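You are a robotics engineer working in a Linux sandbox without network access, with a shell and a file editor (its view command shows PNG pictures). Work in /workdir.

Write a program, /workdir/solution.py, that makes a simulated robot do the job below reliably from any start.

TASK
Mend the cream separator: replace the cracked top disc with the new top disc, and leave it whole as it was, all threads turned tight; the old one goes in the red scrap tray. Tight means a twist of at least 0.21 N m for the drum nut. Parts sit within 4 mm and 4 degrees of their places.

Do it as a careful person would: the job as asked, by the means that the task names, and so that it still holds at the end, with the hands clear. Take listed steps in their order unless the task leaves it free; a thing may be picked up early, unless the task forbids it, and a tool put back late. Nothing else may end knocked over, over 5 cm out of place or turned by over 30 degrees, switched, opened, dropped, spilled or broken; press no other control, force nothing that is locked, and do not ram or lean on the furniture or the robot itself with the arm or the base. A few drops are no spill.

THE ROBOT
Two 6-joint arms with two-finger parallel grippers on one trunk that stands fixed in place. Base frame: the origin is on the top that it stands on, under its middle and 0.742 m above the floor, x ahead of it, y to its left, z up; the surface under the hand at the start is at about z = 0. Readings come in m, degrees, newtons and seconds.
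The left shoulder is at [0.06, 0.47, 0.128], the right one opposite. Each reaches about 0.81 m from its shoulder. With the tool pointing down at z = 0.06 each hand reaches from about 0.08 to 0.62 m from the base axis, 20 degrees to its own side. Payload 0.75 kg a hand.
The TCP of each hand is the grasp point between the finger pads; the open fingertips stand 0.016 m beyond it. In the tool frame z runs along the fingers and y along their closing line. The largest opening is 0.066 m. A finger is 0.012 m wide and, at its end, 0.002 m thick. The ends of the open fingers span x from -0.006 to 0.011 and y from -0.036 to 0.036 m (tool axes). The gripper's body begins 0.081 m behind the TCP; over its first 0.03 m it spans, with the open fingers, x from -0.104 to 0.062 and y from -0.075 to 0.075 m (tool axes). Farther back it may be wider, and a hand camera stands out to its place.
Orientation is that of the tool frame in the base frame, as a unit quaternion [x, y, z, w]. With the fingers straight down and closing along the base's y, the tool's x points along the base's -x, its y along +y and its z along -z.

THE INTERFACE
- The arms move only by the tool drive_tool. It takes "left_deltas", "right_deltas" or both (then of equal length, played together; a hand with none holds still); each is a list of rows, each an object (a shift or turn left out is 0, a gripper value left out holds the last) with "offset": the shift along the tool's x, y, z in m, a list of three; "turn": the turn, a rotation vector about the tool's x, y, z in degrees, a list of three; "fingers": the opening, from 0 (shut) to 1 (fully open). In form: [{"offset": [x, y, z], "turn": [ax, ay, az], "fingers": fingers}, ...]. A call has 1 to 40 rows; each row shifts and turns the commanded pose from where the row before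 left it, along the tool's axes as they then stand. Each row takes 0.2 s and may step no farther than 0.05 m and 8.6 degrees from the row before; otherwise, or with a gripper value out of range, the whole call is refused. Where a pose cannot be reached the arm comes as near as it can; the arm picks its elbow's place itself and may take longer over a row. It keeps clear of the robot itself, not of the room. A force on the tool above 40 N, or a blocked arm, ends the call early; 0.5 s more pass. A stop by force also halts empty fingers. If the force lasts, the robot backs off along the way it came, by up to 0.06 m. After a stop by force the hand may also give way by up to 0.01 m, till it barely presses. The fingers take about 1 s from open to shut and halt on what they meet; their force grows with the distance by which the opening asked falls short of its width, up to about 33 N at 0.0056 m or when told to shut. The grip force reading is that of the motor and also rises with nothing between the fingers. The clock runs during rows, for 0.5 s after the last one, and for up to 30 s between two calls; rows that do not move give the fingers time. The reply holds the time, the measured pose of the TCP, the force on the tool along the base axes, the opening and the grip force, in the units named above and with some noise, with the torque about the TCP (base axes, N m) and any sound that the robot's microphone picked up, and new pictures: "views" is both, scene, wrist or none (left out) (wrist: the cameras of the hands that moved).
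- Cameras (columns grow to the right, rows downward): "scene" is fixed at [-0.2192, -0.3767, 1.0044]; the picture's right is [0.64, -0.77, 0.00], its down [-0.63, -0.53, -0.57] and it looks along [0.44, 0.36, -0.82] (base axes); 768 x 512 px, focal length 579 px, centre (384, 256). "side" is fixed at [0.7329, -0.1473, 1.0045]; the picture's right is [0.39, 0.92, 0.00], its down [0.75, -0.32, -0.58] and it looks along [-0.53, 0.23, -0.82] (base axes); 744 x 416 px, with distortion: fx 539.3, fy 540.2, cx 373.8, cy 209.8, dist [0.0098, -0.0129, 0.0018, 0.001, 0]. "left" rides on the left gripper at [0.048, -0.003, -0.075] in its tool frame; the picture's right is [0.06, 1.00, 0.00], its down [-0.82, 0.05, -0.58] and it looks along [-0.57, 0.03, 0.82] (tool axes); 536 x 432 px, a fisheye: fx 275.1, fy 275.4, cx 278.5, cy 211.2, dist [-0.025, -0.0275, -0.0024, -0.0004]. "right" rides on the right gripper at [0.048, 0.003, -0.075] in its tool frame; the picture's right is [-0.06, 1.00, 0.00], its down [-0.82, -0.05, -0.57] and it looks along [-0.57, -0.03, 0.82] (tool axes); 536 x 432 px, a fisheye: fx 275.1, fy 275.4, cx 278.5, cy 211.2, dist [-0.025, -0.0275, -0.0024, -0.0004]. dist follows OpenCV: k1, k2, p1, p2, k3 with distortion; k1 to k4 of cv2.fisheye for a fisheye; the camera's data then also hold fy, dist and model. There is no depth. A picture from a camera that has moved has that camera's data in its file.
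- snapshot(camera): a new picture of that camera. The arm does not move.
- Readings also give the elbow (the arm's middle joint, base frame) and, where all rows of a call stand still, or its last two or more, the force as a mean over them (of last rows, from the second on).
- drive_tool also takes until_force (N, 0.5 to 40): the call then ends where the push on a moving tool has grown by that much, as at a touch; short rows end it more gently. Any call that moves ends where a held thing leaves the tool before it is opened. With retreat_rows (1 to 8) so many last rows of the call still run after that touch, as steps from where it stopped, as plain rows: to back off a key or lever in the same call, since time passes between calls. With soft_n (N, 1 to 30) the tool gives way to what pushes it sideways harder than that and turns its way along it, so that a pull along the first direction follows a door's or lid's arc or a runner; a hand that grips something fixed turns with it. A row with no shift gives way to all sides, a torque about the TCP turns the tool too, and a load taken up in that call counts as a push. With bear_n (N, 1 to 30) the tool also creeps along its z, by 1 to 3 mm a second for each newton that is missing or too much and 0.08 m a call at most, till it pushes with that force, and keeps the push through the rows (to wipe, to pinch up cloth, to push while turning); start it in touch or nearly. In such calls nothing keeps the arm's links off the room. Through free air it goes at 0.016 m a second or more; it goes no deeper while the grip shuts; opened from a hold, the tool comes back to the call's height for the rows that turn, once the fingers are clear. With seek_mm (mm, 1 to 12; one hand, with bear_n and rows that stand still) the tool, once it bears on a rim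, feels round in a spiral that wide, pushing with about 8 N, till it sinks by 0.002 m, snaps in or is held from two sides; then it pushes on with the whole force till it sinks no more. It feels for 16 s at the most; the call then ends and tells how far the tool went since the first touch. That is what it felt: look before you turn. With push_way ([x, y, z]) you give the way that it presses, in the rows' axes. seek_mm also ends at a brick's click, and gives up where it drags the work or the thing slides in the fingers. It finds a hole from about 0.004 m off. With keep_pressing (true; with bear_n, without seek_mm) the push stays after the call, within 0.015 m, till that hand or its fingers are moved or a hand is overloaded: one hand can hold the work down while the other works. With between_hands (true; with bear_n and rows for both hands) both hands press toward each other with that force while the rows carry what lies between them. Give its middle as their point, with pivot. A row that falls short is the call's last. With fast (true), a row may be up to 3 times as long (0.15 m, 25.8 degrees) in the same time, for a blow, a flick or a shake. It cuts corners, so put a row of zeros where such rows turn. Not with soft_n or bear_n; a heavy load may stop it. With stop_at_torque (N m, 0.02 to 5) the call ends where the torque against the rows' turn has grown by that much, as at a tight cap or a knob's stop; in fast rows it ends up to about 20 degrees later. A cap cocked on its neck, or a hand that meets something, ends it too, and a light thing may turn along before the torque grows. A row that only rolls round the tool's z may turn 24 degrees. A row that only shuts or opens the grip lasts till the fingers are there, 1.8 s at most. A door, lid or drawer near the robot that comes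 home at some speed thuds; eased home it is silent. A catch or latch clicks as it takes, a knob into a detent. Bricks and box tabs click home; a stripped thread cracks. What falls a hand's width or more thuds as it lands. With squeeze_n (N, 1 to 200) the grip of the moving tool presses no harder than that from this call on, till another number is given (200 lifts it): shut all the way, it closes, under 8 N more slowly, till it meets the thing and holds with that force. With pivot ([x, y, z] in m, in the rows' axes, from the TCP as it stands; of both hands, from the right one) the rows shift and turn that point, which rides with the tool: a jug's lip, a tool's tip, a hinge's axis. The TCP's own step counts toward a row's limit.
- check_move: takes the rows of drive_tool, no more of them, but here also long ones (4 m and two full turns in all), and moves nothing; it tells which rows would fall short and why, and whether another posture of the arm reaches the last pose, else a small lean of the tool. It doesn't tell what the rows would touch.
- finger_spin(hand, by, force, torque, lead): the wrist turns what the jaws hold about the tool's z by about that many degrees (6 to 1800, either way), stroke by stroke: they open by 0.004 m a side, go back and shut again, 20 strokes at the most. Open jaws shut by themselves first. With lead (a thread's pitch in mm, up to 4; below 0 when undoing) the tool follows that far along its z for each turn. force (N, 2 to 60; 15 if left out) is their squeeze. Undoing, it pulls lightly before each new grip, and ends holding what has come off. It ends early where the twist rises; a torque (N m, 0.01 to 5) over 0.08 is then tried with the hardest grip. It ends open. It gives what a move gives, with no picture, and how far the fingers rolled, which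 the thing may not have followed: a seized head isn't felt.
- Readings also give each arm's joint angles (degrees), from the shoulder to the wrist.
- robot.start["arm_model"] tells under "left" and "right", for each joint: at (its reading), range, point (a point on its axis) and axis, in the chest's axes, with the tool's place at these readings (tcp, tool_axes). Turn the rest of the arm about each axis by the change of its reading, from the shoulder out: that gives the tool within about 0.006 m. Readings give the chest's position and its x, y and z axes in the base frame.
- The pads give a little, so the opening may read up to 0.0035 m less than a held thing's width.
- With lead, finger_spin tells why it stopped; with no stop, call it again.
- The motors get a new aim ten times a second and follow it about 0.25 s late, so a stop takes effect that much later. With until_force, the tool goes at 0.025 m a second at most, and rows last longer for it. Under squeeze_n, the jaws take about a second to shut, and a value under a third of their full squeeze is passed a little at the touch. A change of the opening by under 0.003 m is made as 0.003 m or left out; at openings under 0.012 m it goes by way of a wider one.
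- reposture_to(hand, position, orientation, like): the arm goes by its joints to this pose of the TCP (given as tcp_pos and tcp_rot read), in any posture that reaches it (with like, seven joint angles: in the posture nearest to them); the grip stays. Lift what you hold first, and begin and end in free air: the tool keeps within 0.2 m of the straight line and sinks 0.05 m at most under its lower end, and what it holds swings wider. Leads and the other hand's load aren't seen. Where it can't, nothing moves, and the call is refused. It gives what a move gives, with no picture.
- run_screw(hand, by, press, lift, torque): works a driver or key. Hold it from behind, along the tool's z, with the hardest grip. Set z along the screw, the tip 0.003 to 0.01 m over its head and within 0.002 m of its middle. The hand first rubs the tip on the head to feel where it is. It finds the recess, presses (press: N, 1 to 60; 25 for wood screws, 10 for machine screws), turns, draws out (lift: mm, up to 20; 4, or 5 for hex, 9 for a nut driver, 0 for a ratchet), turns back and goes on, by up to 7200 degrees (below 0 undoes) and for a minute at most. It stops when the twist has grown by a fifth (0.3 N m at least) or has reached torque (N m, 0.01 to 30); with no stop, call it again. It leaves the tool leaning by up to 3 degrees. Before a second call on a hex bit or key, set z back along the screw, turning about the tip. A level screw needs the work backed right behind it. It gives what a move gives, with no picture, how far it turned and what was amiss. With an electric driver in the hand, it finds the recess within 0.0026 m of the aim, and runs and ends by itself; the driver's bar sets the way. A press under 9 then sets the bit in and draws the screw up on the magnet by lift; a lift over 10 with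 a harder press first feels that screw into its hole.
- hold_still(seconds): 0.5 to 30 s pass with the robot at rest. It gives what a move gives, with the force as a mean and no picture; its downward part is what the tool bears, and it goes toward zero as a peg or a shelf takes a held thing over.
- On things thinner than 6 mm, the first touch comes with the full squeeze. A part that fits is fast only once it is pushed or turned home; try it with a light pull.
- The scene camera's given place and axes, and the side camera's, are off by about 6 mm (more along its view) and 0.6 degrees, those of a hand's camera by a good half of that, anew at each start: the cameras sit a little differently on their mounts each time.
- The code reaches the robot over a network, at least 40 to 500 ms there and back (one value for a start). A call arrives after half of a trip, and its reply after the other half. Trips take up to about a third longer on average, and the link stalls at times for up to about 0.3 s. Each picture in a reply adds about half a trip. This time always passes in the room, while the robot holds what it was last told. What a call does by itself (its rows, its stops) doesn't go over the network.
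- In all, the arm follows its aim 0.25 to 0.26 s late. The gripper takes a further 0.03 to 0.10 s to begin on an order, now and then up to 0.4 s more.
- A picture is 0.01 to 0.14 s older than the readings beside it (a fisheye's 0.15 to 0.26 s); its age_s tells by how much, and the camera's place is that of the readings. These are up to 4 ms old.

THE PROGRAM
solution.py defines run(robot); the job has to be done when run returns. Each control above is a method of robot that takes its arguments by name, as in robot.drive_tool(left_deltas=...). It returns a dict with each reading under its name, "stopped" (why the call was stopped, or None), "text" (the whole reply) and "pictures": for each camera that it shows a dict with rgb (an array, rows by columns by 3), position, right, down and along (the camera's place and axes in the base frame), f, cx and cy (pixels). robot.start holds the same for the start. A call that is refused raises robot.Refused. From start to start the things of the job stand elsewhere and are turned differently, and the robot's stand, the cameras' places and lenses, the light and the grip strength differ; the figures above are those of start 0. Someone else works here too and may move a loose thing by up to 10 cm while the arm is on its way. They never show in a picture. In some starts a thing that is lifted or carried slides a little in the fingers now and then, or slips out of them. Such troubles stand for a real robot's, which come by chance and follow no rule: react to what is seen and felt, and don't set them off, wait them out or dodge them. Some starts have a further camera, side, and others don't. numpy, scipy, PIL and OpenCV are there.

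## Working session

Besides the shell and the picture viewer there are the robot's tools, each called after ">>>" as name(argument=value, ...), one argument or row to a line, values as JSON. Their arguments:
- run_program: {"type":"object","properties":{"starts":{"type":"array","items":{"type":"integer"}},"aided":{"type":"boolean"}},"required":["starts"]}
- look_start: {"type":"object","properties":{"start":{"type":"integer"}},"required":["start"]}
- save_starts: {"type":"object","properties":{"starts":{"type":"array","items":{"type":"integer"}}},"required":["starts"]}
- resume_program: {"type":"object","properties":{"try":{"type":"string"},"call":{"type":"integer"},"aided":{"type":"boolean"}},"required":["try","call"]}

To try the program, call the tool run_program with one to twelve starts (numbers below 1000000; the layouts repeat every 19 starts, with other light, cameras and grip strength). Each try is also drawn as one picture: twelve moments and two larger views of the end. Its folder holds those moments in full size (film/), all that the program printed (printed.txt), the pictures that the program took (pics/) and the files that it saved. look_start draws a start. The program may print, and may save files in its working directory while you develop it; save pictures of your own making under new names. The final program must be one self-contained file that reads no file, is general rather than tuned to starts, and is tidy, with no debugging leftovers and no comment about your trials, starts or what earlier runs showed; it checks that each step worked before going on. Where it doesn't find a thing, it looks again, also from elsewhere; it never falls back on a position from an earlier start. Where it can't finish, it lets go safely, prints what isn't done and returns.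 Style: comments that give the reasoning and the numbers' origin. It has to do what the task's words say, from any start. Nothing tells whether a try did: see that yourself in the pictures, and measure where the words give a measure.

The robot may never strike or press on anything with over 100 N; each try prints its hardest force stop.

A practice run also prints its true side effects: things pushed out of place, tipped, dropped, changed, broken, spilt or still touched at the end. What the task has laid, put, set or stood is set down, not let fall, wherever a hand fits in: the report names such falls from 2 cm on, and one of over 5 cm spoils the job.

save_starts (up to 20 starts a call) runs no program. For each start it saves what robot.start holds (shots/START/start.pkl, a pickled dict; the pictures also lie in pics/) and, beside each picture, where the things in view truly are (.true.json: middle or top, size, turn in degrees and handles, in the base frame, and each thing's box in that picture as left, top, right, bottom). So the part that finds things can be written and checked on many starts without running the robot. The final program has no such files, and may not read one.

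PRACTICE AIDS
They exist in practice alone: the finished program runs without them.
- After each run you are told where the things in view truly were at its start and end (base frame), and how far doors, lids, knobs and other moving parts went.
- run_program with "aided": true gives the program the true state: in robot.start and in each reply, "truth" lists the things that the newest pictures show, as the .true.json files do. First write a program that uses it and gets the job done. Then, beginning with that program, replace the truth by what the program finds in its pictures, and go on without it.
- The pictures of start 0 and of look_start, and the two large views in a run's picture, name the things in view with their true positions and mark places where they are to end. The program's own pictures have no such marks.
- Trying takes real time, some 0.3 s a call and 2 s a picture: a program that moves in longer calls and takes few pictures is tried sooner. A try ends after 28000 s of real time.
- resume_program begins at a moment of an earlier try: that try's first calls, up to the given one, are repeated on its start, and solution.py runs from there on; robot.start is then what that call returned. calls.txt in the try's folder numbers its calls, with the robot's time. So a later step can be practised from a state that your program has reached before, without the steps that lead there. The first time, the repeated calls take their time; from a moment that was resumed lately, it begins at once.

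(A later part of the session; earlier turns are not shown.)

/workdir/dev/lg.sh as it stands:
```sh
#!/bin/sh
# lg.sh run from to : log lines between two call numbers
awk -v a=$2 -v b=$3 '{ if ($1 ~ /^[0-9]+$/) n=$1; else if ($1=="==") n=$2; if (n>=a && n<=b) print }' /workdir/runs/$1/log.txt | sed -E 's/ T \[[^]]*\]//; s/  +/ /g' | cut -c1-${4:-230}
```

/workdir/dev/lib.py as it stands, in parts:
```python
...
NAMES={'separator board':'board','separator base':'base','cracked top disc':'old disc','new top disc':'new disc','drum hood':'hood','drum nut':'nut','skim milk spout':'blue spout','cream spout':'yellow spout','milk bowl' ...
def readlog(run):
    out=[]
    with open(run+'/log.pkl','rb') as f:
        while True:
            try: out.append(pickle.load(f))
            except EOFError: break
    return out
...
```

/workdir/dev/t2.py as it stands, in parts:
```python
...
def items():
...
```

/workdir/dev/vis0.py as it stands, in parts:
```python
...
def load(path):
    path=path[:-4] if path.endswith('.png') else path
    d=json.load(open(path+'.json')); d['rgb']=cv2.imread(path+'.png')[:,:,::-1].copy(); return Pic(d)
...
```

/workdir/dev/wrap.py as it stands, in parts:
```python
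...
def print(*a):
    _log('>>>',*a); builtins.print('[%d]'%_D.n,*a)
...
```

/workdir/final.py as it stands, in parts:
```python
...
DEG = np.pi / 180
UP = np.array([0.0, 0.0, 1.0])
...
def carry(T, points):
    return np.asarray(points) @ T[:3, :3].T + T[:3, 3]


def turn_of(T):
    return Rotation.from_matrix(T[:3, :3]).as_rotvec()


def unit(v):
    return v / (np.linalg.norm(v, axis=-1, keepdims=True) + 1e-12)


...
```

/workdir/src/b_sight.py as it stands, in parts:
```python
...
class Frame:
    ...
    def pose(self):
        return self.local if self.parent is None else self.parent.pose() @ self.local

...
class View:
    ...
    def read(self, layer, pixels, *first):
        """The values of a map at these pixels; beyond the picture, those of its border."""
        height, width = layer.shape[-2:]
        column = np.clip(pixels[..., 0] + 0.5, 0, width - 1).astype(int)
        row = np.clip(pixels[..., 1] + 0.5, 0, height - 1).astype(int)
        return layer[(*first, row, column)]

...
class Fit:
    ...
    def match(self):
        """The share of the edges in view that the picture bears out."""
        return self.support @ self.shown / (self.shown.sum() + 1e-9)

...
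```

View /workdir/v/a.png

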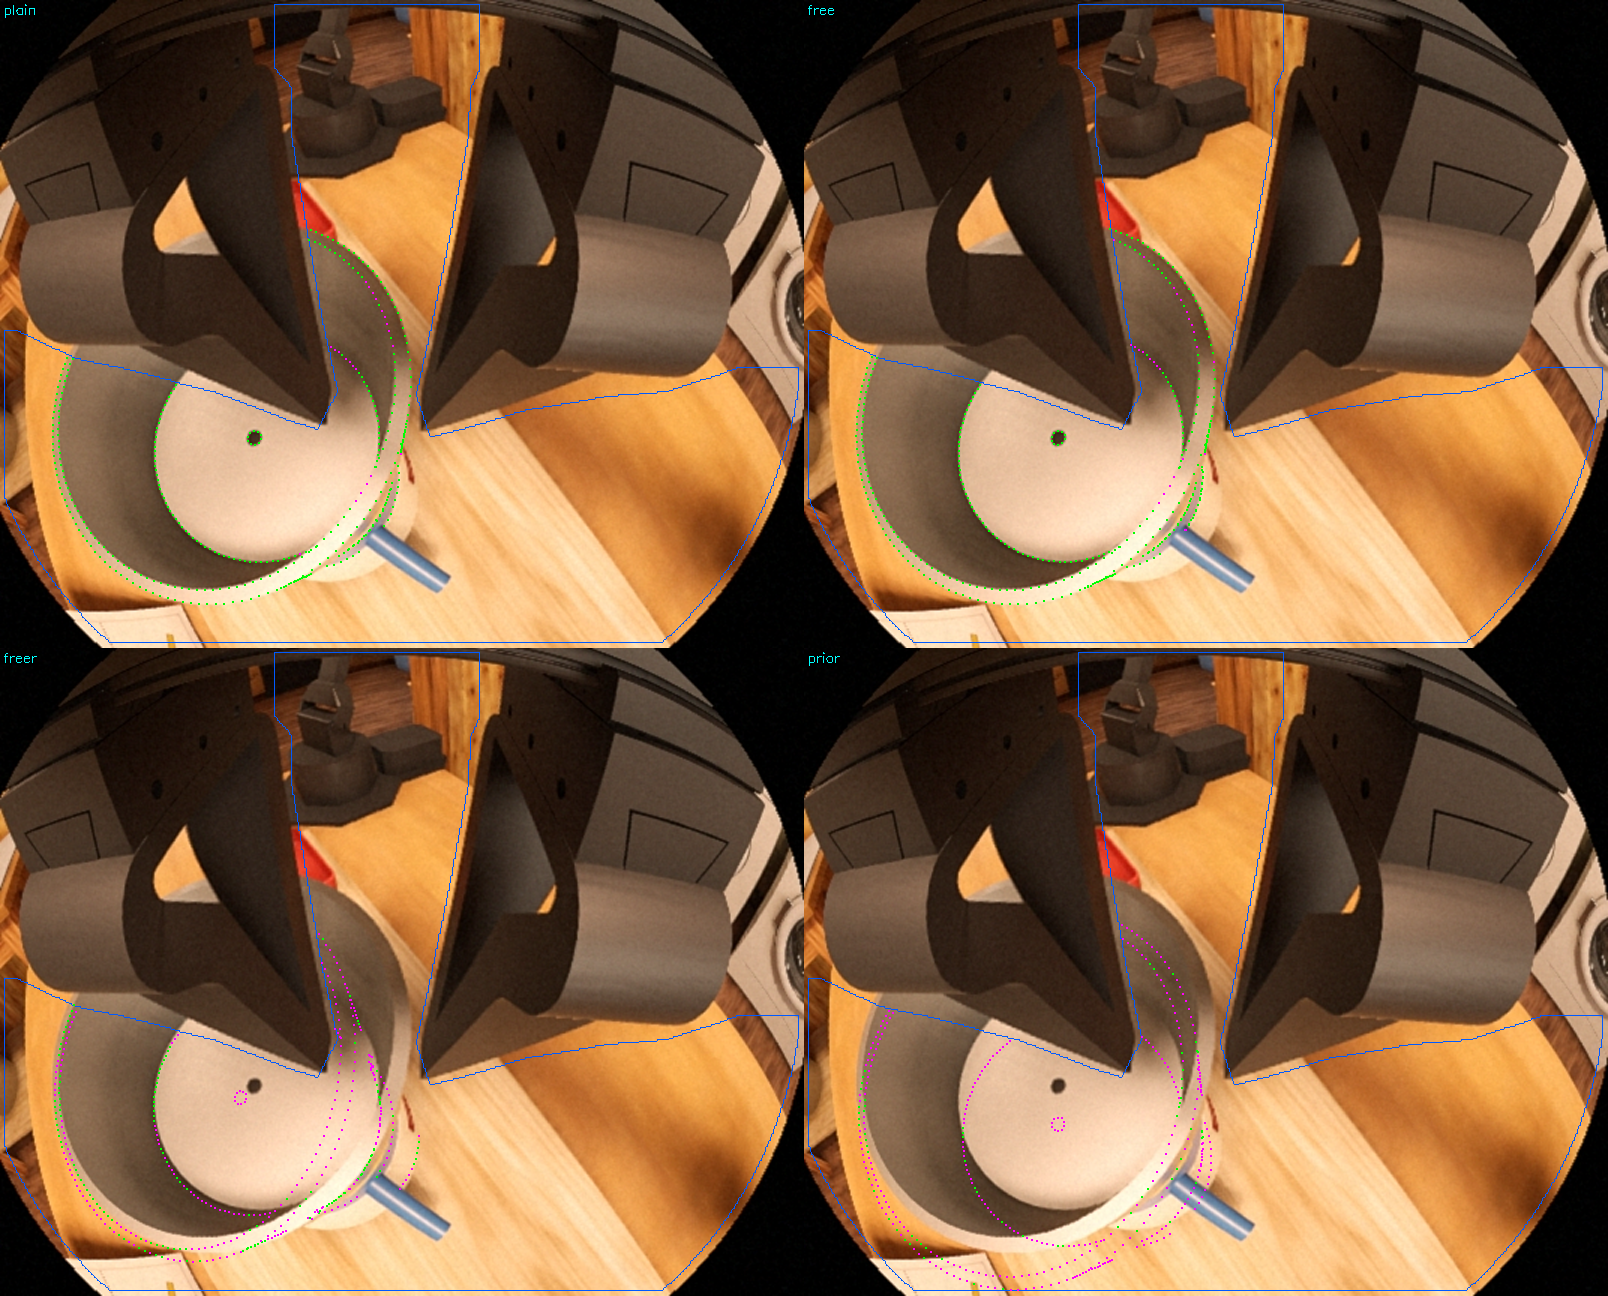

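```bash
cd /workdir; cat > dev/matches.py <<'E'
import sys,re,glob,numpy as np,collections
D=collections.defaultdict(list)
for run in sys.argv[1:]:
    n=0; low=[]
    for l in open(run+'/log.txt'):
        m=re.match(r'\s+(\d+) \d+s',l)
        if m: n=int(m[1])
        m=re.match(r'\s+see (hand|fixed) (True|False) ((?:\S+/\S+/n\d+/z\S+ ?)+)\s*(PIPE)? ?(\w+(?: \w+)?) \[',l)
        if m and m[1]=='hand' and not m[4]:
            f=[x.split('/') for x in m[3].split()]; f=[(float(a),float(b),int(c[1:]),float(d[1:])) for a,b,c,d in f]
            if f[0][2]<=10: continue
            best=max(f); D[m[5]].append((best[1],best[3],len(f)))
            if best[1]<0.6 and best[2]>40: low.append('%d:%s %.2f/n%d'%(n,m[5][:4],best[1],best[2]))
    print(run.split('/')[-1],len(low),' '.join(low[:14]))
for k,v in D.items():
    v=np.array(v); print(k,len(v),'match',np.percentile(v[:,0],[0,1,5,25,50,75]).round(2),'z',np.percentile(v[:,1],[50,90,99,100]).round(1),'retries',np.mean(v[:,2]>1).round(2))
E
python dev/matches.py runs/023_*; cat runs/023_start8123/printed.txt; grep -n "STOCK" runs/023_start8123/log.txt | tail -4 | cut -c1-420
```

```text
023_start1003 2 257:hood 0.57/n120 257:hood 0.58/n121
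023_start10101 1 272:tray 0.54/n259
023_start123456 1 286:tray 0.56/n267
023_start2011 0 
023_start21212 1 321:new  0.25/n172
023_start3057 0 
023_start32323 21 20:base 0.53/n373 22:base 0.52/n375 25:base 0.43/n357 33:base 0.55/n336 35:base 0.55/n329 43:base 0.56/n366 46:base 0.50/n369 49:base 0.45/n360 107:base 0.51/n628 111:base 0.44/n569 118:base 0.52/n558 121:base 0.47/n582 128:base 0.48/n540 133:base 0.48/n538
023_start5555 0 
023_start65656 3 20:base 0.55/n382 22:base 0.56/n382 25:base 0.54/n417
023_start7777 0 
023_start8123 2 183:tray 0.55/n95 188:base 0.54/n56
023_start87878 2 235:yell 0.53/n166 240:base 0.56/n133
base 1168 match [0.24 0.53 0.67 0.75 0.78 0.82] z [1.2 2.3 4.  6.1] retries 0.03
bowl 227 match [0.31 0.57 0.7  0.78 0.81 0.84] z [0.7 2.4 4.2 5.9] retries 0.01
tray 66 match [0.52 0.53 0.56 0.66 0.7  0.76] z [2.  3.4 4.6 4.8] retries 0.11
new disc 159 match [0.25 0.49 0.65 0.72 0.76 0.8 ] z [0.9 2.2 3.6 6.6] retries 0.06
yellow spout 217 match [0.53 0.65 0.74 0.79 0.83 0.85] z [0.7 2.  3.1 3.9] retries 0.01
blue spout 231 match [0.51 0.74 0.78 0.84 0.86 0.89] z [0.7 1.8 4.3 5.4] retries 0.0
nut 190 match [0.67 0.74 0.77 0.81 0.84 0.88] z [0.7 1.4 4.3 6.8] retries 0.01
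hood 194 match [0.57 0.65 0.71 0.77 0.81 0.85] z [0.5 1.2 2.5 3. ] retries 0.01
old disc 61 match [0.66 0.68 0.73 0.76 0.83 0.87] z [0.8 1.9 4.3 6.5] retries 0.03
[574] The separator is mended.
calls 574 clock 1014.1 real 1969 cpu 93
1186:         STOCK ['blue spout'] new disc [-0.1  0.8 -0.1] [ -0.   -0.1 -45.1] | hood [ 0.3 -0.3 -0.3] [ -0.1  -0.2 -45.1] | nut [ 0.1  0.1 -1.9] [ 0.2 -0.1  0. ]
1277:         STOCK ['yellow spout'] new disc [-0.1  0.8 -0.1] [ -0.   -0.1 -45.1] | hood [ 0.3 -0.3 -0.3] [ -0.1  -0.2 -45. ] | nut [ 0.1  0.1 -0.7] [ 0.2 -0.1  0. ] | blue spout [-1.3  0.8 -0.6] [ 0.1  0.2 -0.3]
1385:         STOCK ['bowl'] new disc [-0.1  0.8 -0.1] [ -0.   -0.1 -45.1] | hood [ 0.3 -0.3 -0.2] [ -0.1  -0.3 -45. ] | nut [ 0.1  0.1 -0.5] [ 0.3 -0.1  0. ] | blue spout [-1.7  0.7 -0.8] [-0.1  0.2 -0.4] | yellow spout [ 0.3  0.1 -0.2] [ 0.2 -0.3 -0. ]
1467:         STOCK [] new disc [-0.1  0.8 -0. ] [ -0.   -0.1 -45.1] | hood [ 0.3 -0.3 -0.2] [ -0.1  -0.3 -45. ] | nut [ 0.1  0.1 -0.5] [ 0.3 -0.1  0. ] | blue spout [-0.9  0.5 -0.8] [-0.1  0.1 -0.7] | yellow spout [ 0.  -0.6 -0.3] [ 0.1 -0.1  1.2] | bowl [ 1.5 -2.4 -0. ] [ -0.2  -0.  -14.8]
```

```bash
cd /workdir; cat dev/hist.py; grep -n "== .* \(transfer\|let_go\|screw_down\|unscrew\)" runs/023_start8123/log.txt | cut -c1-100
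```

```text
import sys,pickle,numpy as np
N={'separator base':'base','skim milk spout':'blue','cream spout':'yell'}
for run in sys.argv[1:]:
    last={}; out=[]; n=-1
    with open(f'/workdir/runs/{run}/log.pkl','rb') as f:
        while True:
            try: k,a,rep=pickle.load(f)
            except EOFError: break
            n+=1
            for t in rep.get('truth',[]):
                m=N.get(t['name'])
                if m and 'centre' in t:
                    z=t['centre'][2]
                    if m=='base' or (m=='blue' and abs(z-.102)<.002) or (m=='yell' and abs(z-.139)<.002):
                        v=round(t['yaw'])
                        if last.get(m)!=v: out.append('%d:%s%d'%(n,m[0:2],v)); last[m]=v
    print(run,' '.join(out))
37:    == 18 transfer bowl board
98:        == 41 let_go left bowl board 
121:    == 49 transfer yellow spout board
195:        == 73 let_go right yellow spout board 
220:    == 81 transfer blue spout board
293:        == 105 let_go left blue spout board 
316:    == 113 unscrew
510:    == 182 transfer nut board
543:        == 190 let_go right nut board 
568:    == 198 transfer hood board
634:        == 221 let_go right hood board 
660:    == 229 transfer old disc tray
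733:        == 261 let_go right old disc tray 
760:    == 269 transfer new disc 
822:        == 296 let_go right new disc  
847:    == 304 transfer hood 
911:        == 335 let_go right hood  
934:    == 342 screw_down
1188:    == 458 transfer blue spout 
1253:        == 486 let_go left blue spout  
1279:    == 495 transfer yellow spout 
1364:        == 527 let_go right yellow spout  
1387:    == 534 transfer bowl 
1448:        == 565 let_go left bowl  
```

```bash
cd /workdir; dev/lg.sh 023_start8123 515 575 300 | grep -v "== \|missing"; python - <<'E'
exec(open('/workdir/dev/lib.py').read())
L=readlog('/workdir/runs/023_start8123')
last={}
for n,(k,a,rep) in enumerate(L):
    for t in rep.get('truth',[]):
        m=NAMES.get(t['name'])
        if m in('base','board','blue spout','yellow spout','bowl','nut','hood') and 'centre' in t and (n>480 or m in('base','board')):
            v=(tuple(t['centre']),t['yaw'])
            if last.get(m)!=v: print(n,m,v); last[m]=v
E
```

```text
 515 926s r 2 d [ 0.9 -0.4 -5.6] [-0.3 -0.8 0. ] -> [ 366.3 -110.3 210.8] F [2.7, 3.3, 0.3] op 2.3 33.7 j 34.9 
 see hand True 33/0.77/n293/z0.1 yellow spout [350.8 -56.5 163.9] tilt 0.3 yaw -110.0 [err [-4. -1. 1.] tilt 1 yaw -110.0] 
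 see hand True 68/0.75/n337/z1.7 base [350.8 -56.5 12.6] tilt 0.0 yaw -0.5 [err [-4. -2. 1.] tilt 0 yaw -90.0] 
 see hand True 7/0.95/n11/z0.3 PIPE blue spout [350.6 -58.1 81.9] tilt 0.2 yaw 109.4 [err [-3. -2. -0.] tilt 0 yaw 110.0] rel [-1.4 0.7 -0.7] [-0. 0.2 -0.3] seat 109.7
 see hand False 15/0.69/n64/z0.5 16/0.69/n64/z0.4 PIPE yellow spout [350.7 -56.6 163.8] tilt 0.2 yaw -110.0 [err [-4. -1. 1.] tilt 1 yaw -110.0] seat -110.1
 PIPE TURN yellow spout 0 1.00
 see hand True 16/0.69/n64/z0.4 PIPE yellow spout [350.7 -56.6 163.8] tilt 0.2 yaw -110.1 [err [-4. -1. 1.] tilt 1 yaw -110.0] seat -110.1
 held rel aim [ 0.2 -0. 48.2] [-0.2 -0.1 0. ]
 miss [0.1 0.1 0.8] 0.2 deg True
 517 931s r 16 d [ 0.3 -1.3 28.2] [ 0. -0.2 0.2] {'until_force': 10} -> [ 367.1 -110.1 182.7] F [4.2, 4.9, -0.2] op 2.3 33.6 j 35.1 
 518 933s r 5 d [ 0.9 -0.1 7.9] [ 0.2 0.1 -0.1] {'until_force': 10} -> [ 366.3 -110.9 175.3] F [3.0, 3.5, 0.6] op 2.3 32.6 j 35.2 
 lower left 0.5
 see hand True 33/0.78/n293/z0.2 yellow spout [351.1 -56.9 128.4] tilt 0.3 yaw -110.4 [err [-4. -1. 1.] tilt 1 yaw -111.0] 
 see hand True 66/0.74/n268/z2.3 base [350.7 -56.4 12.6] tilt 0.0 yaw -0.5 [err [-4. -1. 1.] tilt 0 yaw -90.0] 
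 see hand True 16/0.70/n64/z0.4 PIPE yellow spout [351.3 -57.2 128. ] tilt 0.1 yaw -110.4 [err [-4. -2. 1.] tilt 1 yaw -111.0] seat -110.1
 held rel aim [ 0.6 0.9 12.5] [-0. 0.1 -0.3]
 miss [-0.7 0.9 -0.5] 0.3 deg False
 520 935s r 2 d [0.3 0.8 0. ] [-0.2 0.1 -0. ] -> [ 366.2 -111. 175.5] F [1.2, 0.9, -0.7] op 2.3 33.2 j 35.0 
 521 936s r 2 d [0.2 1. 0. ] [-0.3 0.1 -0. ] -> [ 365.3 -110.6 175.8] F [1.1, 1.2, -1.6] op 2.3 33.0 j 35.0 
 522 938s r 2 d [-0.6 0.5 0. ] [-0.1 -0.2 0. ] -> [ 365.3 -110.6 176.1] F [0.0, 1.1, -1.4] op 2.3 33.2 j 35.0 
 523 939s r 2 d [-0.6 0.4 0. ] [-0.1 -0.2 0. ] -> [ 365.8 -109.9 176.3] F [1.7, 2.1, 0.7] op 2.3 33.2 j 35.0 
 see hand True 34/0.78/n292/z0.3 yellow spout [351.2 -56.3 129.5] tilt 0.4 yaw -110.3 [err [-4. -2. 1.] tilt 1 yaw -110.0] 
 see hand True 68/0.75/n269/z1.6 base [350.8 -56.4 12.6] tilt 0.0 yaw -0.5 [err [-4. -1. 1.] tilt 0 yaw -90.0] 
 see hand False 16/0.69/n64/z0.4 16/0.70/n64/z0.4 PIPE yellow spout [351. -56.4 129.6] tilt 0.3 yaw -110.3 [err [-4. -2. 1.] tilt 1 yaw -110.0] seat -110.1
 PIPE TURN yellow spout 0 1.00
 see hand True 16/0.70/n64/z0.4 PIPE yellow spout [351. -56.3 129.6] tilt 0.3 yaw -110.3 [err [-4. -2. 1.] tilt 1 yaw -110.0] seat -110.1
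 held rel aim [-0.1 0.2 14.1] [-0.1 0.3 -0.2]
 miss [-0.3 -0. -2.1] 0.3 deg True
 525 942s r 8 d [ 0.2 -0.6 13.8] [ 0.3 0.1 -0.1] {'until_force': 10} -> [ 367. -108.8 167.3] F [1.2, 2.0, -0.1] op 2.3 33.3 j 35.0 
 526 944s r 4 d [ 1.2 -1. 4.5] [ 0.7 0.6 -0.1] {'until_force': 10} -> [ 365.7 -110. 166.5] F [-0.8, -0.9, -0.7] op 2.3 32.7 j 34.8 
 527 946s r 3 d [-0.4 -0.1 3.8] [ 0.4 0.2 -0. ] {'until_force': 10} -> [ 365.4 -109.9 163.7] F [-2.2, -0.8, -1.7] op 2.3 32.8 j 35.1 
 lower left 1.0
 528 947s r 2 d [0 0 0] [0 0 0] 0.30303030303030304 -> [ 365.3 -109.8 163.6] F [-0.5, -0.2, 0.6] op 20.5 0.0 j 35.1 
 529 948s r 3 d [ -0.5 1.8 -34. ] [-0. 0. -0.2] -> [ 364.8 -110.5 194.5] F [-2.3, -2.9, -1.4] op 20.5 0.1 j 35.1 
 530 950s r 2 d [-0.7 0.7 -3.2] [-0.2 -0.5 0.1] -> [ 364.9 -110. 196.4] F [-0.1, -0.4, -1.2] op 20.5 0.1 j 35.1 
 see hand True 100/0.78/n680/z2.0 base [350.7 -56.7 12.6] tilt 0.0 yaw -0.5 [err [-4. -2. 1.] tilt 0 yaw -90.0] 
 see hand True 17/0.76/n59/z0.9 PIPE yellow spout [350.6 -57. 115.4] tilt 0.3 yaw -110.2 [err [-3. -1. -0.] tilt 0 yaw -110.0] rel [ 0.3 0. -0.1] [ 0.1 -0.3 -0.1] seat -110.1
 yellow spout [350.6 -57. 115.4] tilt 0.3 yaw -110.2 [err [-3. -1. -0.] tilt 0 yaw -110.0]
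 see hand True 38/0.82/n415/z0.5 yellow spout [350.6 -57. 115.4] tilt 0.4 yaw -110.2 [err [-3. -1. -0.] tilt 0 yaw -110.0] rel [ 0.3 0.1 -0.1] [ 0.2 -0.3 -0.1] 
 532 954s r 13 d [ 168.5 -275.6 -115. ] [ 1.1 -1.4 3.6] -> [ 283.9 -427. 295.2] F [2.4, 0.6, 1.3] op 20.5 0.1 j -1.5 
 see fixed True 10/0.97/n16/z0.4 PIPE blue spout [350.5 -58.3 81.8] tilt 0.2 yaw 109.2 [err [-3. -2. -0.] tilt 0 yaw 110.0] rel [-1.8 0.7 -0.8] [-0.1 0.2 -0.5] seat 109.7
 see fixed True 12/0.82/n29/z0.1 PIPE yellow spout [350.5 -56.7 115.4] tilt 0.4 yaw -110.2 [err [-3. -1. -0.] tilt 0 yaw -110.0] rel [ 0.3 0.1 -0.1] [ 0.2 -0.3 -0. ] seat -110.1
 see fixed True 7/0.85/n14/z0.5 PIPE blue spout [350.5 -58.3 81.8] tilt 0.2 yaw 109.3 [err [-3. -2. -0.] tilt 0 yaw 110.0] rel [-1.8 0.7 -0.8] [-0.1 0.2 -0.4] seat 109.7
 see fixed True 7/0.88/n14/z0.6 PIPE yellow spout [350.5 -56.6 115.4] tilt 0.3 yaw -110.2 [err [-3. -1. -0.] tilt 0 yaw -110.0] rel [ 0.3 0.1 -0.2] [ 0.2 -0.3 -0. ] seat -110.1
 STOCK ['bowl'] new disc [-0.1 0.8 -0.1] [ -0. -0.1 -45.1] | hood [ 0.3 -0.3 -0.2] [ -0.1 -0.3 -45. ] | nut [ 0.1 0.1 -0.5] [ 0.3 -0.1 0. ] | blue spout [-1.7 0.7 -0.8] [-0.1 0.2 -0.4] | yellow spout [ 0.3 0.1 -0.2] [ 0.2 -0.3 -0. ]
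 535 957s l 2 d [0 0 0] [0 0 0] 0.3333333333333333 -> [285.2 441.9 298.4] F [0.6, -0.7, 0.6] op 20.5 0.0 j 1.4 
 536 960s l 7 d [ -40.8 -119.9 111.2] [ 8. -21.7 -9.5] -> [342.6 315.5 204.9] F [-0.2, 0.5, 2.1] op 20.5 0.0 j 37.7 
 see hand True 39/0.90/n259/z0.9 bowl [337.1 243.4 12.5] tilt 0.2 yaw 0.1 [err [-5. -1. 0.] tilt 0 yaw -90.0] 
 see hand False 4/0.90/n8/z0.8 PIPE blue spout [350.4 -58.1 81.8] tilt 0.2 yaw 109.3 [err [-4. -2. -0.] tilt 0 yaw 110.0] rel [-1.7 0.7 -0.8] [-0.1 0.2 -0.4] seat 109.7
 538 962s l 3 d [20.5 5.5 41.4] [0.4 0.2 0.3] -> [341.6 313.8 158.4] F [-0.1, -0.3, 0.7] op 20.5 0.1 j 38.9 
 see hand True 40/0.89/n297/z0.7 bowl [337.1 243.5 12.5] tilt 0.2 yaw 0.1 [err [-5. -0. 0.] tilt 0 yaw -90.0] 
 PIPE TURN yellow spout 144 0.41
 see hand False 5/0.48/n31/z0.6 PIPE yellow spout [350.4 -56.6 115.4] tilt 0.3 yaw 33.9 [err [-4. -1. -0.] tilt 0 yaw -110.0] rel [ 0.3 0.1 -0.2] [ -0.3 -0.3 144. ] seat -110.1
 540 964s l 4 d [17.6 5.1 36.1] [0.4 0.2 0.4] -> [340.2 313.3 117.5] F [-0.4, 0.1, 1.9] op 20.5 0.1 j 40.3 
 see hand True 38/0.87/n273/z1.0 bowl [337.4 243.5 12.5] tilt 0.3 yaw 0.1 [err [-5. -0. 0.] tilt 0 yaw -90.0] 
 miss [ 0.6 -0.4 0.7] 0.1 deg True
 542 968s l 11 d [ 7.9 1.8 18.1] [0.3 0.3 0.1] {'until_force': 10} -> [341.4 312.3 98. ] F [-0.1, -0.3, 1.5] op 20.5 0.1 j 40.7 
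 543 970s l 6 d [4.4 0.7 7.3] [ 0.1 0.3 -0.1] {'until_force': 10} -> [340.1 312. 89.3] F [-0.1, 0.1, 1.0] op 20.5 0.1 j 40.4 
 lower left -0.1
 see hand True 36/0.84/n257/z0.6 bowl [337.5 243.6 12.5] tilt 0.3 yaw 0.1 [err [-5. -0. 0.] tilt 0 yaw -90.0] 
 miss [ 0.2 0.1 -0.7] 0.5 deg True
 545 972s l 2 d [0 0 0] [0 0 0] 0.0 -> [338.7 312.9 87.2] F [-2.4, 1.5, 1.3] op 3.6 33.0 j 40.1 
 546 974s l 5 d [-12.7 -3.4 -27.1] [-0.4 -0.2 -0.3] -> [337.2 315.7 108.6] F [-0.2, -1.4, -3.0] op 3.6 32.7 j 39.2 
 see hand True 31/0.83/n218/z2.4 bowl [331. 242.7 37.5] tilt 3.6 yaw -2.3 [err [-5. -1. 1.] tilt 4 yaw -91.0] 
 548 977s l 9 d [ -59.1 -15.7 -131.8] [-1.2 -0.7 -1.6] -> [339.7 319.9 253.2] F [-0.9, 0.1, -3.4] op 3.6 32.9 j 36.9 
 549 979s l 2 d [-5. -5.8 -4.1] [-3.7 -1.1 -0.6] -> [341.3 316. 264.6] F [-1.2, 0.7, -3.0] op 3.6 33.3 j 42.1 
 550 982s l 12 d [ -52.9 -300.9 46.5] [ 6.5 1.1 13.4] -> [372.8 6.1 261.8] F [-2.5, 3.8, -4.0] op 3.6 32.8 j 48.6 
 see hand True 33/0.81/n218/z0.7 bowl [353.8 -56.7 182.8] tilt 0.9 yaw -16.0 [err [-4. -1. 1.] tilt 1 yaw -105.0] 
 see hand True 23/0.80/n64/z1.0 base [350.7 -56.4 12.6] tilt 0.0 yaw -0.5 [err [-4. -1. 1.] tilt 0 yaw -90.0] 
 held rel aim [ 2.8 -0.4 27.2] [ 0.5 -0.6 -15.4]
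 552 984s l 2 d [ 9. 1.6 13.5] [ 0.5 0.6 -0.3] -> [371.5 2.6 235.2] F [3.1, -4.2, 2.5] op 3.6 33.4 j 50.1 
 553 985s l 2 d [ -2.8 3.2 -10.5] [ 0.9 -0.9 -0. ] -> [370.8 7.6 242.8] F [3.5, -5.8, 0.0] op 3.6 32.9 j 50.0 
 554 986s l 2 d [-1.2 -1.1 -2.5] [ 0.2 -0.4 -0. ] -> [371.8 7.7 244.9] F [2.2, -3.8, -0.6] op 3.6 33.4 j 50.0 
 555 988s l 2 d [ 0.9 -0.9 -0. ] [0.2 0.2 0. ] -> [371.6 7.3 245.3] F [3.5, -5.9, 0.9] op 3.6 32.8 j 50.0 
 556 989s l 2 d [ 0.7 -0.4 -0. ] [0.1 0.2 0. ] -> [369.7 6.7 244.6] F [1.3, -0.6, -2.3] op 3.6 32.8 j 50.0 
 557 990s l 2 d [-1. 0.6 -0. ] [-0.2 -0.3 -0. ] -> [370.6 7.2 245.5] F [1.1, -2.3, -1.7] op 3.6 32.8 j 50.1 
 see hand True 33/0.82/n220/z0.6 bowl [351. -56.7 168.1] tilt 0.7 yaw -15.5 [err [-4. -1. 1.] tilt 0 yaw -104.0] 
 see hand True 17/0.83/n48/z3.2 base [351.1 -56.8 12.6] tilt 0.0 yaw -0.5 [err [-4. -2. 1.] tilt 0 yaw -90.0] 
 held rel aim [-1.3 1.1 11.9] [ -0.6 -0.2 -15.1]
 miss [ 1.2 -1.1 0.1] 0.6 deg False
 559 992s l 2 d [-0.9 -0.5 -0. ] [ 0.1 -0.3 -0.1] -> [370.5 7.4 247.9] F [-1.2, 0.7, -2.7] op 3.6 32.3 j 50.1 
 560 994s l 2 d [-1.1 -0.3 -0. ] [ 0.1 -0.3 -0.1] -> [371.2 6.9 248.6] F [0.6, -1.0, -1.8] op 3.6 33.3 j 50.0 
 561 995s l 2 d [ 0.1 -1. 2.8] [-0.9 0.6 0.1] -> [371.5 7.1 256.7] F [-2.3, 4.6, -3.4] op 3.6 32.8 j 50.0 
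 562 996s l 2 d [ 3.8 -0.4 10.1] [-1. 0.8 0.6] -> [372.8 6.2 246.9] F [-1.7, 3.0, -1.8] op 3.6 33.1 j 49.6 
 563 997s l 2 d [ 0.5 -0.7 -0. ] [0.2 0.1 0. ] -> [372.1 5.5 246.8] F [-1.0, 3.0, -2.4] op 3.6 33.1 j 49.6 
 see hand True 34/0.83/n220/z0.4 bowl [351.4 -56.6 167.6] tilt 0.4 yaw -15.7 [err [-5. 0. 0.] tilt 1 yaw -104.0] 
 see hand True 20/0.82/n47/z1.2 base [351.2 -57.1 12.6] tilt 0.0 yaw -0.5 [err [-4. -2. 1.] tilt 0 yaw -90.0] 
 held rel aim [ 0.1 0.7 11.9] [ 0.3 -0.1 -15.2]
 miss [-0.1 -0.7 0.1] 0.4 deg True
 565 1001s l 8 d [ 5.1 0.5 11.2] [ 0.3 0.1 -0.1] {'until_force': 10} -> [372.8 3.1 233.4] F [0.9, -3.2, 5.9] op 3.6 32.8 j 50.2 
 lower left -0.9
 566 1002s l 2 d [0 0 0] [0 0 0] 0.3333333333333333 -> [372.8 3.2 233. ] F [1.3, -2.2, 0.8] op 22.4 0.0 j 50.7 
 567 1004s l 3 d [-15.6 -2.6 -34.7] [-0.2 0. -0.7] -> [371.7 6. 274.6] F [-2.3, 4.6, -3.1] op 22.4 0.1 j 48.9 
 568 1005s l 2 d [ 0.3 -1.4 4. ] [-0.3 0.2 0.3] -> [372.7 3.9 271.2] F [-2.9, 3.7, -3.0] op 22.4 0.0 j 48.4 
 see hand True 47/0.88/n291/z1.5 base [351.2 -57.1 12.6] tilt 0.0 yaw -0.5 [err [-4. -1. 1.] tilt 0 yaw -90.0] 
 bowl [352.3 -59.3 155.5] tilt 0.2 yaw -15.4 [err [-5. -0. 0.] tilt 0 yaw -104.0]
 see hand True 39/0.88/n271/z0.3 bowl [352.3 -59.3 155.5] tilt 0.2 yaw -15.4 [err [-5. -0. 0.] tilt 0 yaw -104.0] rel [ 1.2 -2.3 -0. ] [ -0.2 -0. -14.8] 
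 570 1010s l 16 d [190.7 389.7 -70.4] [-6.2 22.7 -2.3] -> [289.1 435. 295.1] F [1.2, 0.1, 0.7] op 22.4 0.1 j 3.6 
 see fixed True 10/0.98/n16/z0.3 PIPE blue spout [351.2 -58.4 81.8] tilt 0.2 yaw 109.5 [err [-3. -2. -0.] tilt 0 yaw 110.0] rel [-1.4 0.5 -0.8] [-0.1 0.1 -0.2] seat 109.7
 see fixed True 8/0.81/n29/z2.6 PIPE yellow spout [349.8 -57.8 115.2] tilt 0.2 yaw -108.8 [err [-6. 1. -0.] tilt 0 yaw -110.0] rel [ 0.1 -0.7 -0.3] [ 0.1 -0.1 1.3] seat -110.1
 see fixed True 7/0.85/n14/z0.4 PIPE blue spout [350.2 -59. 81.8] tilt 0.2 yaw 108.9 [err [-4. -3. -0.] tilt 0 yaw 110.0] rel [-0.9 0.5 -0.8] [-0.1 0.1 -0.8] seat 109.7
 see fixed True 7/0.93/n12/z0.6 PIPE yellow spout [349.8 -57.8 115.2] tilt 0.2 yaw -108.9 [err [-6. 1. -0.] tilt 0 yaw -110.0] rel [ 0. -0.6 -0.3] [ 0.1 -0.1 1.2] seat -110.1
 STOCK [] new disc [-0.1 0.8 -0. ] [ -0. -0.1 -45.1] | hood [ 0.3 -0.3 -0.2] [ -0.1 -0.3 -45. ] | nut [ 0.1 0.1 -0.5] [ 0.3 -0.1 0. ] | blue spout [-0.9 0.5 -0.8] [-0.1 0.1 -0.7] | yellow spout [ 0. -0.6 -0.3] [ 0.1 -0.1 1.2] | bowl [ 1.5 -2.4 -0. ] [ -0.2 -0. -14.8]
 573 1013s l 2 d [0 0 0] [0 0 0] 0.3333333333333333 -> [288.6 435.1 294.9] F [1.6, -0.1, 0.2] op 22.4 0.1 j 3.6 
 574 1014s r 2 d [0 0 0] [0 0 0] 0.30303030303030304 -> [ 281.4 -427.2 295.5] F [-0.1, -0.1, 1.1] op 20.5 0.1 j -1.5 
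>>> The separator is mended.
0 base ((0.355, -0.055, 0.084), -90.0)
20 board ((0.355, -0.055, 0.006), -90.0)
418 base ((0.355, -0.056, 0.084), -90.0)
424 base ((0.355, -0.055, 0.084), -90.0)
425 base ((0.355, -0.056, 0.084), -90.0)
450 base ((0.355, -0.055, 0.084), -90.0)
481 hood ((0.354, -0.055, 0.123), -136.0)
481 blue spout ((0.346, -0.033, 0.138), 110.0)
481 yellow spout ((0.426, -0.379, 0.036), -150.0)
481 bowl ((0.342, 0.244, 0.05), -90.0)
481 nut ((0.355, -0.055, 0.15), 174.0)
482 blue spout ((0.347, -0.031, 0.137), 110.0)
483 blue spout ((0.346, -0.031, 0.135), 110.0)
485 blue spout ((0.345, -0.031, 0.115), 110.0)
486 blue spout ((0.345, -0.032, 0.103), 110.0)
487 blue spout ((0.345, -0.032, 0.102), 110.0)
506 yellow spout ((0.428, -0.379, 0.037), -155.0)
507 yellow spout ((0.422, -0.38, 0.054), -155.0)
508 yellow spout ((0.423, -0.38, 0.054), -154.0)
509 yellow spout ((0.422, -0.381, 0.197), -154.0)
510 yellow spout ((0.425, -0.379, 0.207), -151.0)
511 yellow spout ((0.346, -0.08, 0.196), -110.0)
513 yellow spout ((0.347, -0.078, 0.185), -110.0)
514 yellow spout ((0.346, -0.079, 0.181), -110.0)
515 yellow spout ((0.346, -0.08, 0.186), -110.0)
517 yellow spout ((0.347, -0.08, 0.158), -110.0)
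518 yellow spout ((0.346, -0.08, 0.151), -111.0)
520 yellow spout ((0.346, -0.081, 0.151), -110.0)
521 yellow spout ((0.345, -0.08, 0.152), -110.0)
523 yellow spout ((0.346, -0.079, 0.152), -110.0)
525 yellow spout ((0.347, -0.078, 0.143), -110.0)
526 yellow spout ((0.345, -0.08, 0.142), -110.0)
527 yellow spout ((0.345, -0.08, 0.139), -110.0)
545 bowl ((0.338, 0.244, 0.053), -91.0)
546 bowl ((0.336, 0.246, 0.074), -91.0)
548 bowl ((0.337, 0.247, 0.218), -91.0)
549 bowl ((0.342, 0.245, 0.225), -89.0)
550 bowl ((0.357, -0.056, 0.219), -105.0)
552 yellow spout ((0.346, -0.082, 0.139), -110.0)
552 bowl ((0.356, -0.059, 0.194), -104.0)
553 bowl ((0.355, -0.055, 0.202), -104.0)
554 bowl ((0.356, -0.055, 0.204), -104.0)
556 bowl ((0.354, -0.056, 0.204), -104.0)
557 bowl ((0.355, -0.055, 0.205), -104.0)
559 bowl ((0.355, -0.056, 0.207), -104.0)
560 bowl ((0.356, -0.056, 0.208), -104.0)
561 bowl ((0.356, -0.056, 0.217), -104.0)
562 bowl ((0.357, -0.056, 0.205), -104.0)
563 bowl ((0.356, -0.057, 0.205), -104.0)
565 yellow spout ((0.347, -0.083, 0.139), -110.0)
565 bowl ((0.357, -0.059, 0.193), -104.0)
566 nut ((0.355, -0.056, 0.15), 174.0)
566 base ((0.355, -0.056, 0.084), -90.0)
```

```bash
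cd /workdir; export OMP_NUM_THREADS=1 OPENBLAS_NUM_THREADS=1; cat > dev/offs.py <<'E'
"""true offsets of the seated rings and bowl over time"""
import sys,pickle,numpy as np
N={'separator base':'base','skim milk spout':'bl','cream spout':'ye','milk bowl':'bo'}
Z={'bl':.102,'ye':.139,'bo':.193}
for run in sys.argv[1:]:
    last={}; out=[]; n=-1; axis=None
    with open(f'{run}/log.pkl','rb') as f:
        while True:
            try: k,a,rep=pickle.load(f)
            except EOFError: break
            n+=1
            for t in rep.get('truth',[]):
                m=N.get(t['name'])
                if not m or 'centre' not in t: continue
                c=np.array(t['centre'])
                if m=='bo' and axis is None: axis=c[:2]
                if axis is None or n<250: continue
                if m=='base' or abs(c[2]-Z[m])<.0015:
                    y=np.radians(t['yaw']); d=(c[:2]-axis-(0.026*np.array([np.cos(y),np.sin(y)]) if m in('bl','ye') else 0))*1000
                    v=(round(d[0]),round(d[1]))+((round(abs(t['yaw'])-110),) if m in('bl','ye') else ())
                    if m=='base' and np.hypot(*d)<1.5: continue
                    if last.get(m)!=v: out.append('%d:%s%s'%(n,m,str(v).replace(' ',''))); last[m]=v
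    print(run.split('/')[-1],' '.join(out))
E
python dev/offs.py runs/023_* runs/019_* runs/018_* 2>&1 | cut -c1-260
```

```text
023_start1003 529:bl(0,1,0) 561:ye(1,0,0) 600:bo(0,1) 601:ye(0,0,0)
023_start10101 649:bl(0,0,0) 681:ye(0,0,-1) 710:ye(1,-1,-1) 710:bo(3,-2)
023_start123456 552:bl(0,1,0) 589:ye(0,1,-1) 620:bo(-1,1)
023_start2011 522:bl(1,-1,0) 569:bl(0,-1,0) 569:ye(-2,-3,0) 570:ye(-3,-2,-1) 594:ye(1,-3,0) 599:bo(1,-2) 600:bo(0,-1)
023_start21212 636:bl(0,0,0) 670:ye(0,0,0) 717:ye(1,-2,0) 717:bo(2,-3) 720:bo(1,-1)
023_start3057 522:bl(0,-1,0) 569:bl(0,0,0) 569:ye(0,1,-1) 570:ye(0,0,0) 594:ye(1,-1,-1) 594:bo(3,-3) 599:bo(0,-1)
023_start32323 562:bl(-1,0,-5) 594:ye(0,1,-1) 621:bl(0,-1,-5) 621:ye(1,-3,-2) 643:bo(1,-7) 644:bl(1,-1,-5) 644:bo(1,-6) 645:ye(1,-3,-3) 645:bo(1,-5)
023_start5555 532:bl(0,0,0) 568:ye(1,0,-1) 603:bo(1,-1)
023_start65656 565:bl(-1,0,0) 600:ye(0,0,0) 631:bo(1,1)
023_start7777 499:bl(1,1,0) 500:bl(1,-1,-1) 538:ye(1,0,0) 573:bo(1,1) 574:bo(0,0)
023_start8123 486:bl(-1,-1,0) 527:ye(-1,-1,0) 552:ye(0,-3,0) 552:bo(1,-4) 565:ye(1,-4,0) 565:bo(2,-4)
023_start87878 554:bl(2,1,0) 599:bl(1,2,0) 599:ye(-1,3,-1) 600:ye(0,3,-1) 624:ye(-1,2,-1) 637:bo(1,0) 638:bo(0,0)
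019_start10 518:bl(2,-1,0) 547:ye(1,-2,0) 574:ye(2,-3,0) 574:bo(2,-5) 577:bo(1,-2)
019_start11 
019_start12 521:bl(1,1,0) 564:ye(1,0,0) 597:bo(0,0)
019_start13 550:bl(-1,0,3) 580:ye(-1,0,-1) 594:ye(0,1,-1) 627:bo(0,1) 628:bo(0,0) 629:bo(1,0)
019_start14 558:bl(0,-1,1) 559:bl(0,-1,0) 600:ye(-1,-1,-1) 601:ye(-2,-2,-1) 643:ye(-1,-1,-1) 643:bo(0,0) 644:bo(0,1)
019_start15 535:bl(0,-1,-1) 578:ye(0,0,-3) 616:bo(1,2)
019_start16 546:bl(0,0,2) 656:ye(-1,1,-34) 681:ye(0,0,-34) 681:bo(1,-2) 684:bo(0,0)
019_start17 564:bl(-1,-1,2) 615:ye(0,-1,1) 652:bo(2,0) 653:ye(0,0,1) 653:bo(1,0) 654:bl(-1,-1,3) 654:bo(1,1) 655:ye(1,0,0) 655:bo(0,2) 656:bl(0,-1,3) 658:ye(1,-1,0) 658:bo(0,1) 660:ye(1,-2,1) 660:bo(0,0) 661:bo(1,0) 662:bo(1,-1) 751:bo(1,0) 770:bl(3,-1,5) 770:
019_start18 504:bl(1,0,0) 554:ye(-1,0,0) 580:ye(2,1,0) 591:bo(1,1)
019_start2 
019_start6 587:bl(1,1,0) 588:bl(1,0,0) 639:ye(1,-2,0) 671:bo(2,-1)
019_start9 682:bl(2,-1,0) 717:ye(1,-1,-3) 749:bo(3,0)
Traceback (most recent call last):
  File "/workdir/dev/offs.py", line 7, in <module>
    with open(f'{run}/log.pkl','rb') as f:
         ~~~~^^^^^^^^^^^^^^^^^^^^^^^
FileNotFoundError: [Errno 2] No such file or directory: 'runs/018_start8/log.pkl'
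```

```bash
cd /workdir; export OMP_NUM_THREADS=1 OPENBLAS_NUM_THREADS=1; cat > dev/moves.py <<'E'
exec(open('/workdir/dev/lib.py').read())
out=[]
for run in sorted(glob.glob('/workdir/runs/023_*')+glob.glob('/workdir/runs/019_*')):
    if not os.path.exists(run+'/log.pkl'): continue
    with open(run+'/log.pkl','rb') as f:
        prev={}; n=-1
        while True:
            try: k,a,rep=pickle.load(f)
            except EOFError: break
            n+=1
            if k=='snapshot': continue
            cur={s:dict(T=pose(rep[s+'_tcp_pos'],Rotation.from_quat(rep[s+'_tcp_rot']).as_matrix()),F=np.array(rep[s+'_wrist_force']),M=np.array(rep[s+'_wrist_torque']),j=np.array(rep[s+'_joint angles'])) for s in('left','right')}
            if k=='drive':
                s='left' if 'left_deltas' in a else 'right'; rows=a[s+'_deltas']; D=np.eye(4)
                for r in rows: D=D@pose(r.get('offset',[0,0,0]),np.radians(r.get('turn',[0,0,0])))
                out.append(dict(run=run.split('/')[-1],n=n,side=s,D=D,rows=len(rows),slow='until_force' in a,stop=rep['stopped'],a=prev[s],b=cur[s],fing='fingers' in rows[0],grip=rep[s+'_grasp_force']))
            prev=cur
pickle.dump(out,open('/workdir/dev/moves.pkl','wb')); print(len(out))
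E
python dev/moves.py; cat > /tmp/c.py <<'E'
exec(open('/workdir/dev/lib.py').read())
M=pickle.load(open('/workdir/dev/moves.pkl','rb'))
last={}
rows=[]
for m in M:
    a,b=m['a']['T'],m['b']['T']; sh=np.array([.06,.47 if m['side']=='left' else -.47,.128]); u=unit((a[:3,3]-sh)*[1,1,0]); R=np.array([u,np.cross(UP,u),UP])
    p=np.array([0,0,.04]); cmd=R@(carry(a@m['D'],p)-carry(a,p))*1000; act=R@(carry(b,p)-carry(a,p))*1000
    m.update(cmd=cmd,act=act,err=act-cmd,Fa=R@m['a']['F'],Fb=R@m['b']['F'],reach=np.linalg.norm((a[:3,3]-sh)[:2]),turn=np.linalg.norm(turn_of(m['D']))/DEG)
    m['prev']=last.get((m['run'],m['side'])); 
    if not m['fing']: last[(m['run'],m['side'])]=m
def stat(name,sel):
    e=np.array([m['err'] for m in sel]); print('%-34s n%4d mean'%(name,len(e)),e.mean(0).round(1),'sd',e.std(0).round(1),'p2',np.percentile(e,2,0).round(1),'p98',np.percentile(e,98,0).round(1))
ok=[m for m in M if not m['stop'] and not m['fing'] and m['prev'] and m['reach']>0.38 and m['turn']<4 and abs(m['Fb'][2])<8 and m['a']['T'][2,3]>0.13]
for lo,hi in((0,2),(2,5),(5,9),(9,16),(16,99)):
  for slow in(True,False):
    sel=[m for m in ok if m['slow']==slow and lo<-m['cmd'][2]<=hi]
    if len(sel)>5: stat('down %d-%d slow %d'%(lo,hi,slow),sel)
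    s2=[m for m in sel if m['prev']['slow'] and m['prev']['cmd'][2]<-4]
    if len(s2)>5: stat('    after slow down',s2)
for slow in (True,False):
  sel=[m for m in ok if m['slow']==slow and m['cmd'][2]<-6]
  X=np.array([np.r_[m['Fa'],1] for m in sel]); Y=np.array([m['err'] for m in sel]); W=np.linalg.lstsq(X,Y,rcond=None)[0]; print(W.round(2),(Y-X@W).std(0),Y.std(0))
  print('Fb',np.mean([m['Fb'] for m in sel],0),np.std([m['Fb'] for m in sel],0))
sel=[m for m in ok]
X=np.array([np.r_[m['Fb']-m['Fa'],1] for m in sel]); Y=np.array([m['err'] for m in sel]); W=np.linalg.lstsq(X,Y,rcond=None)[0]; print(W.round(2),(Y-X@W).std(0),Y.std(0))
E
python /tmp/c.py
```

```text
10386
down 0-2 slow 1                    n  58 mean [-0.1  0.1  0.9] sd [0.8 0.7 2.2] p2 [-1.4 -1.1 -6.8] p98 [1.9 1.5 3.5]
    after slow down                n  23 mean [-0.1  0.  -0.2] sd [0.6 0.8 2.9] p2 [-1.2 -1.4 -8.1] p98 [0.9 1.7 2.8]
down 0-2 slow 0                    n 676 mean [0.2 0.1 0.1] sd [0.9 0.8 1.9] p2 [-1.7 -2.  -4. ] p98 [2.3 1.8 3.9]
    after slow down                n  28 mean [ 0.2  0.3 -0.3] sd [0.6 0.7 0.8] p2 [-0.8 -0.8 -2.2] p98 [1.5 1.6 0.6]
down 2-5 slow 1                    n 147 mean [-0.2  0.2  0.2] sd [0.8 0.8 2.5] p2 [-1.9 -1.4 -5.7] p98 [1.1 1.6 3.8]
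    after slow down                n 111 mean [-0.1  0.1 -0.2] sd [0.8 0.8 2.7] p2 [-1.9 -1.6 -6.2] p98 [1.1 1.8 4. ]
down 2-5 slow 0                    n 329 mean [ 0.2 -0.   1.4] sd [1.  0.8 3.2] p2 [-1.9 -1.8 -6.1] p98 [2.6 1.8 6.7]
down 5-9 slow 1                    n 142 mean [0.1 0.1 0.2] sd [0.7 0.8 2.7] p2 [-1.3 -1.7 -6.3] p98 [1.7 1.9 4.6]
    after slow down                n 126 mean [0.  0.1 0. ] sd [0.6 0.8 2.6] p2 [-1.3 -1.6 -6.3] p98 [1.3 2.  4.5]
down 5-9 slow 0                    n 188 mean [ 0.5 -0.   1. ] sd [1.1 0.9 3.9] p2 [-1.2 -1.9 -6.8] p98 [3.7 2.  8.4]
down 9-16 slow 1                   n 314 mean [0.3 0.  1.1] sd [0.9 0.8 3.9] p2 [-1.6 -1.7 -8.7] p98 [2.6 1.8 8. ]
    after slow down                n 166 mean [0.2 0.  1.9] sd [0.6 0.9 3.1] p2 [-1.  -1.6 -5.2] p98 [1.3 2.2 7.6]
down 9-16 slow 0                   n  94 mean [ 1.7  0.  -0.1] sd [1.1 0.9 5.9] p2 [ -0.3  -2.  -13.5] p98 [ 3.8  1.5 10.6]
down 16-99 slow 1                  n 203 mean [0.6 0.  1. ] sd [1.3 0.9 5.4] p2 [ -1.5  -1.9 -10.5] p98 [ 3.9  1.8 11.1]
down 16-99 slow 0                  n 213 mean [ 2.7 -0.1  2.9] sd [1.7 1.1 3.7] p2 [-0.  -2.5 -7.9] p98 [6.4 1.7 7.4]
[[-0.11 -0.01  0.53]
 [ 0.03 -0.2  -0.57]
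 [-0.22 -0.02 -0.77]
 [ 0.63  0.06  0.18]] [0.957 0.847 4.056] [1.052 0.855 4.292]
Fb [ 2.36  -0.045  0.859] [2.18  0.566 1.253]
[[-0.08  0.06  0.78]
 [-0.14  0.16  0.15]
 [ 0.12  0.   -0.2 ]
 [ 2.11  0.09  4.49]] [1.688 1.033 4.453] [1.697 1.047 4.903]
Fb [ 0.58  -0.049  0.506] [2.172 0.529 1.132]
[[ 0.18 -0.02 -0.63]
 [-0.01  0.06 -0.04]
 [ 0.1   0.01  0.93]
 [ 0.13  0.01  0.13]] [1.06  0.786 3.206] [1.251 0.789 3.557]
```

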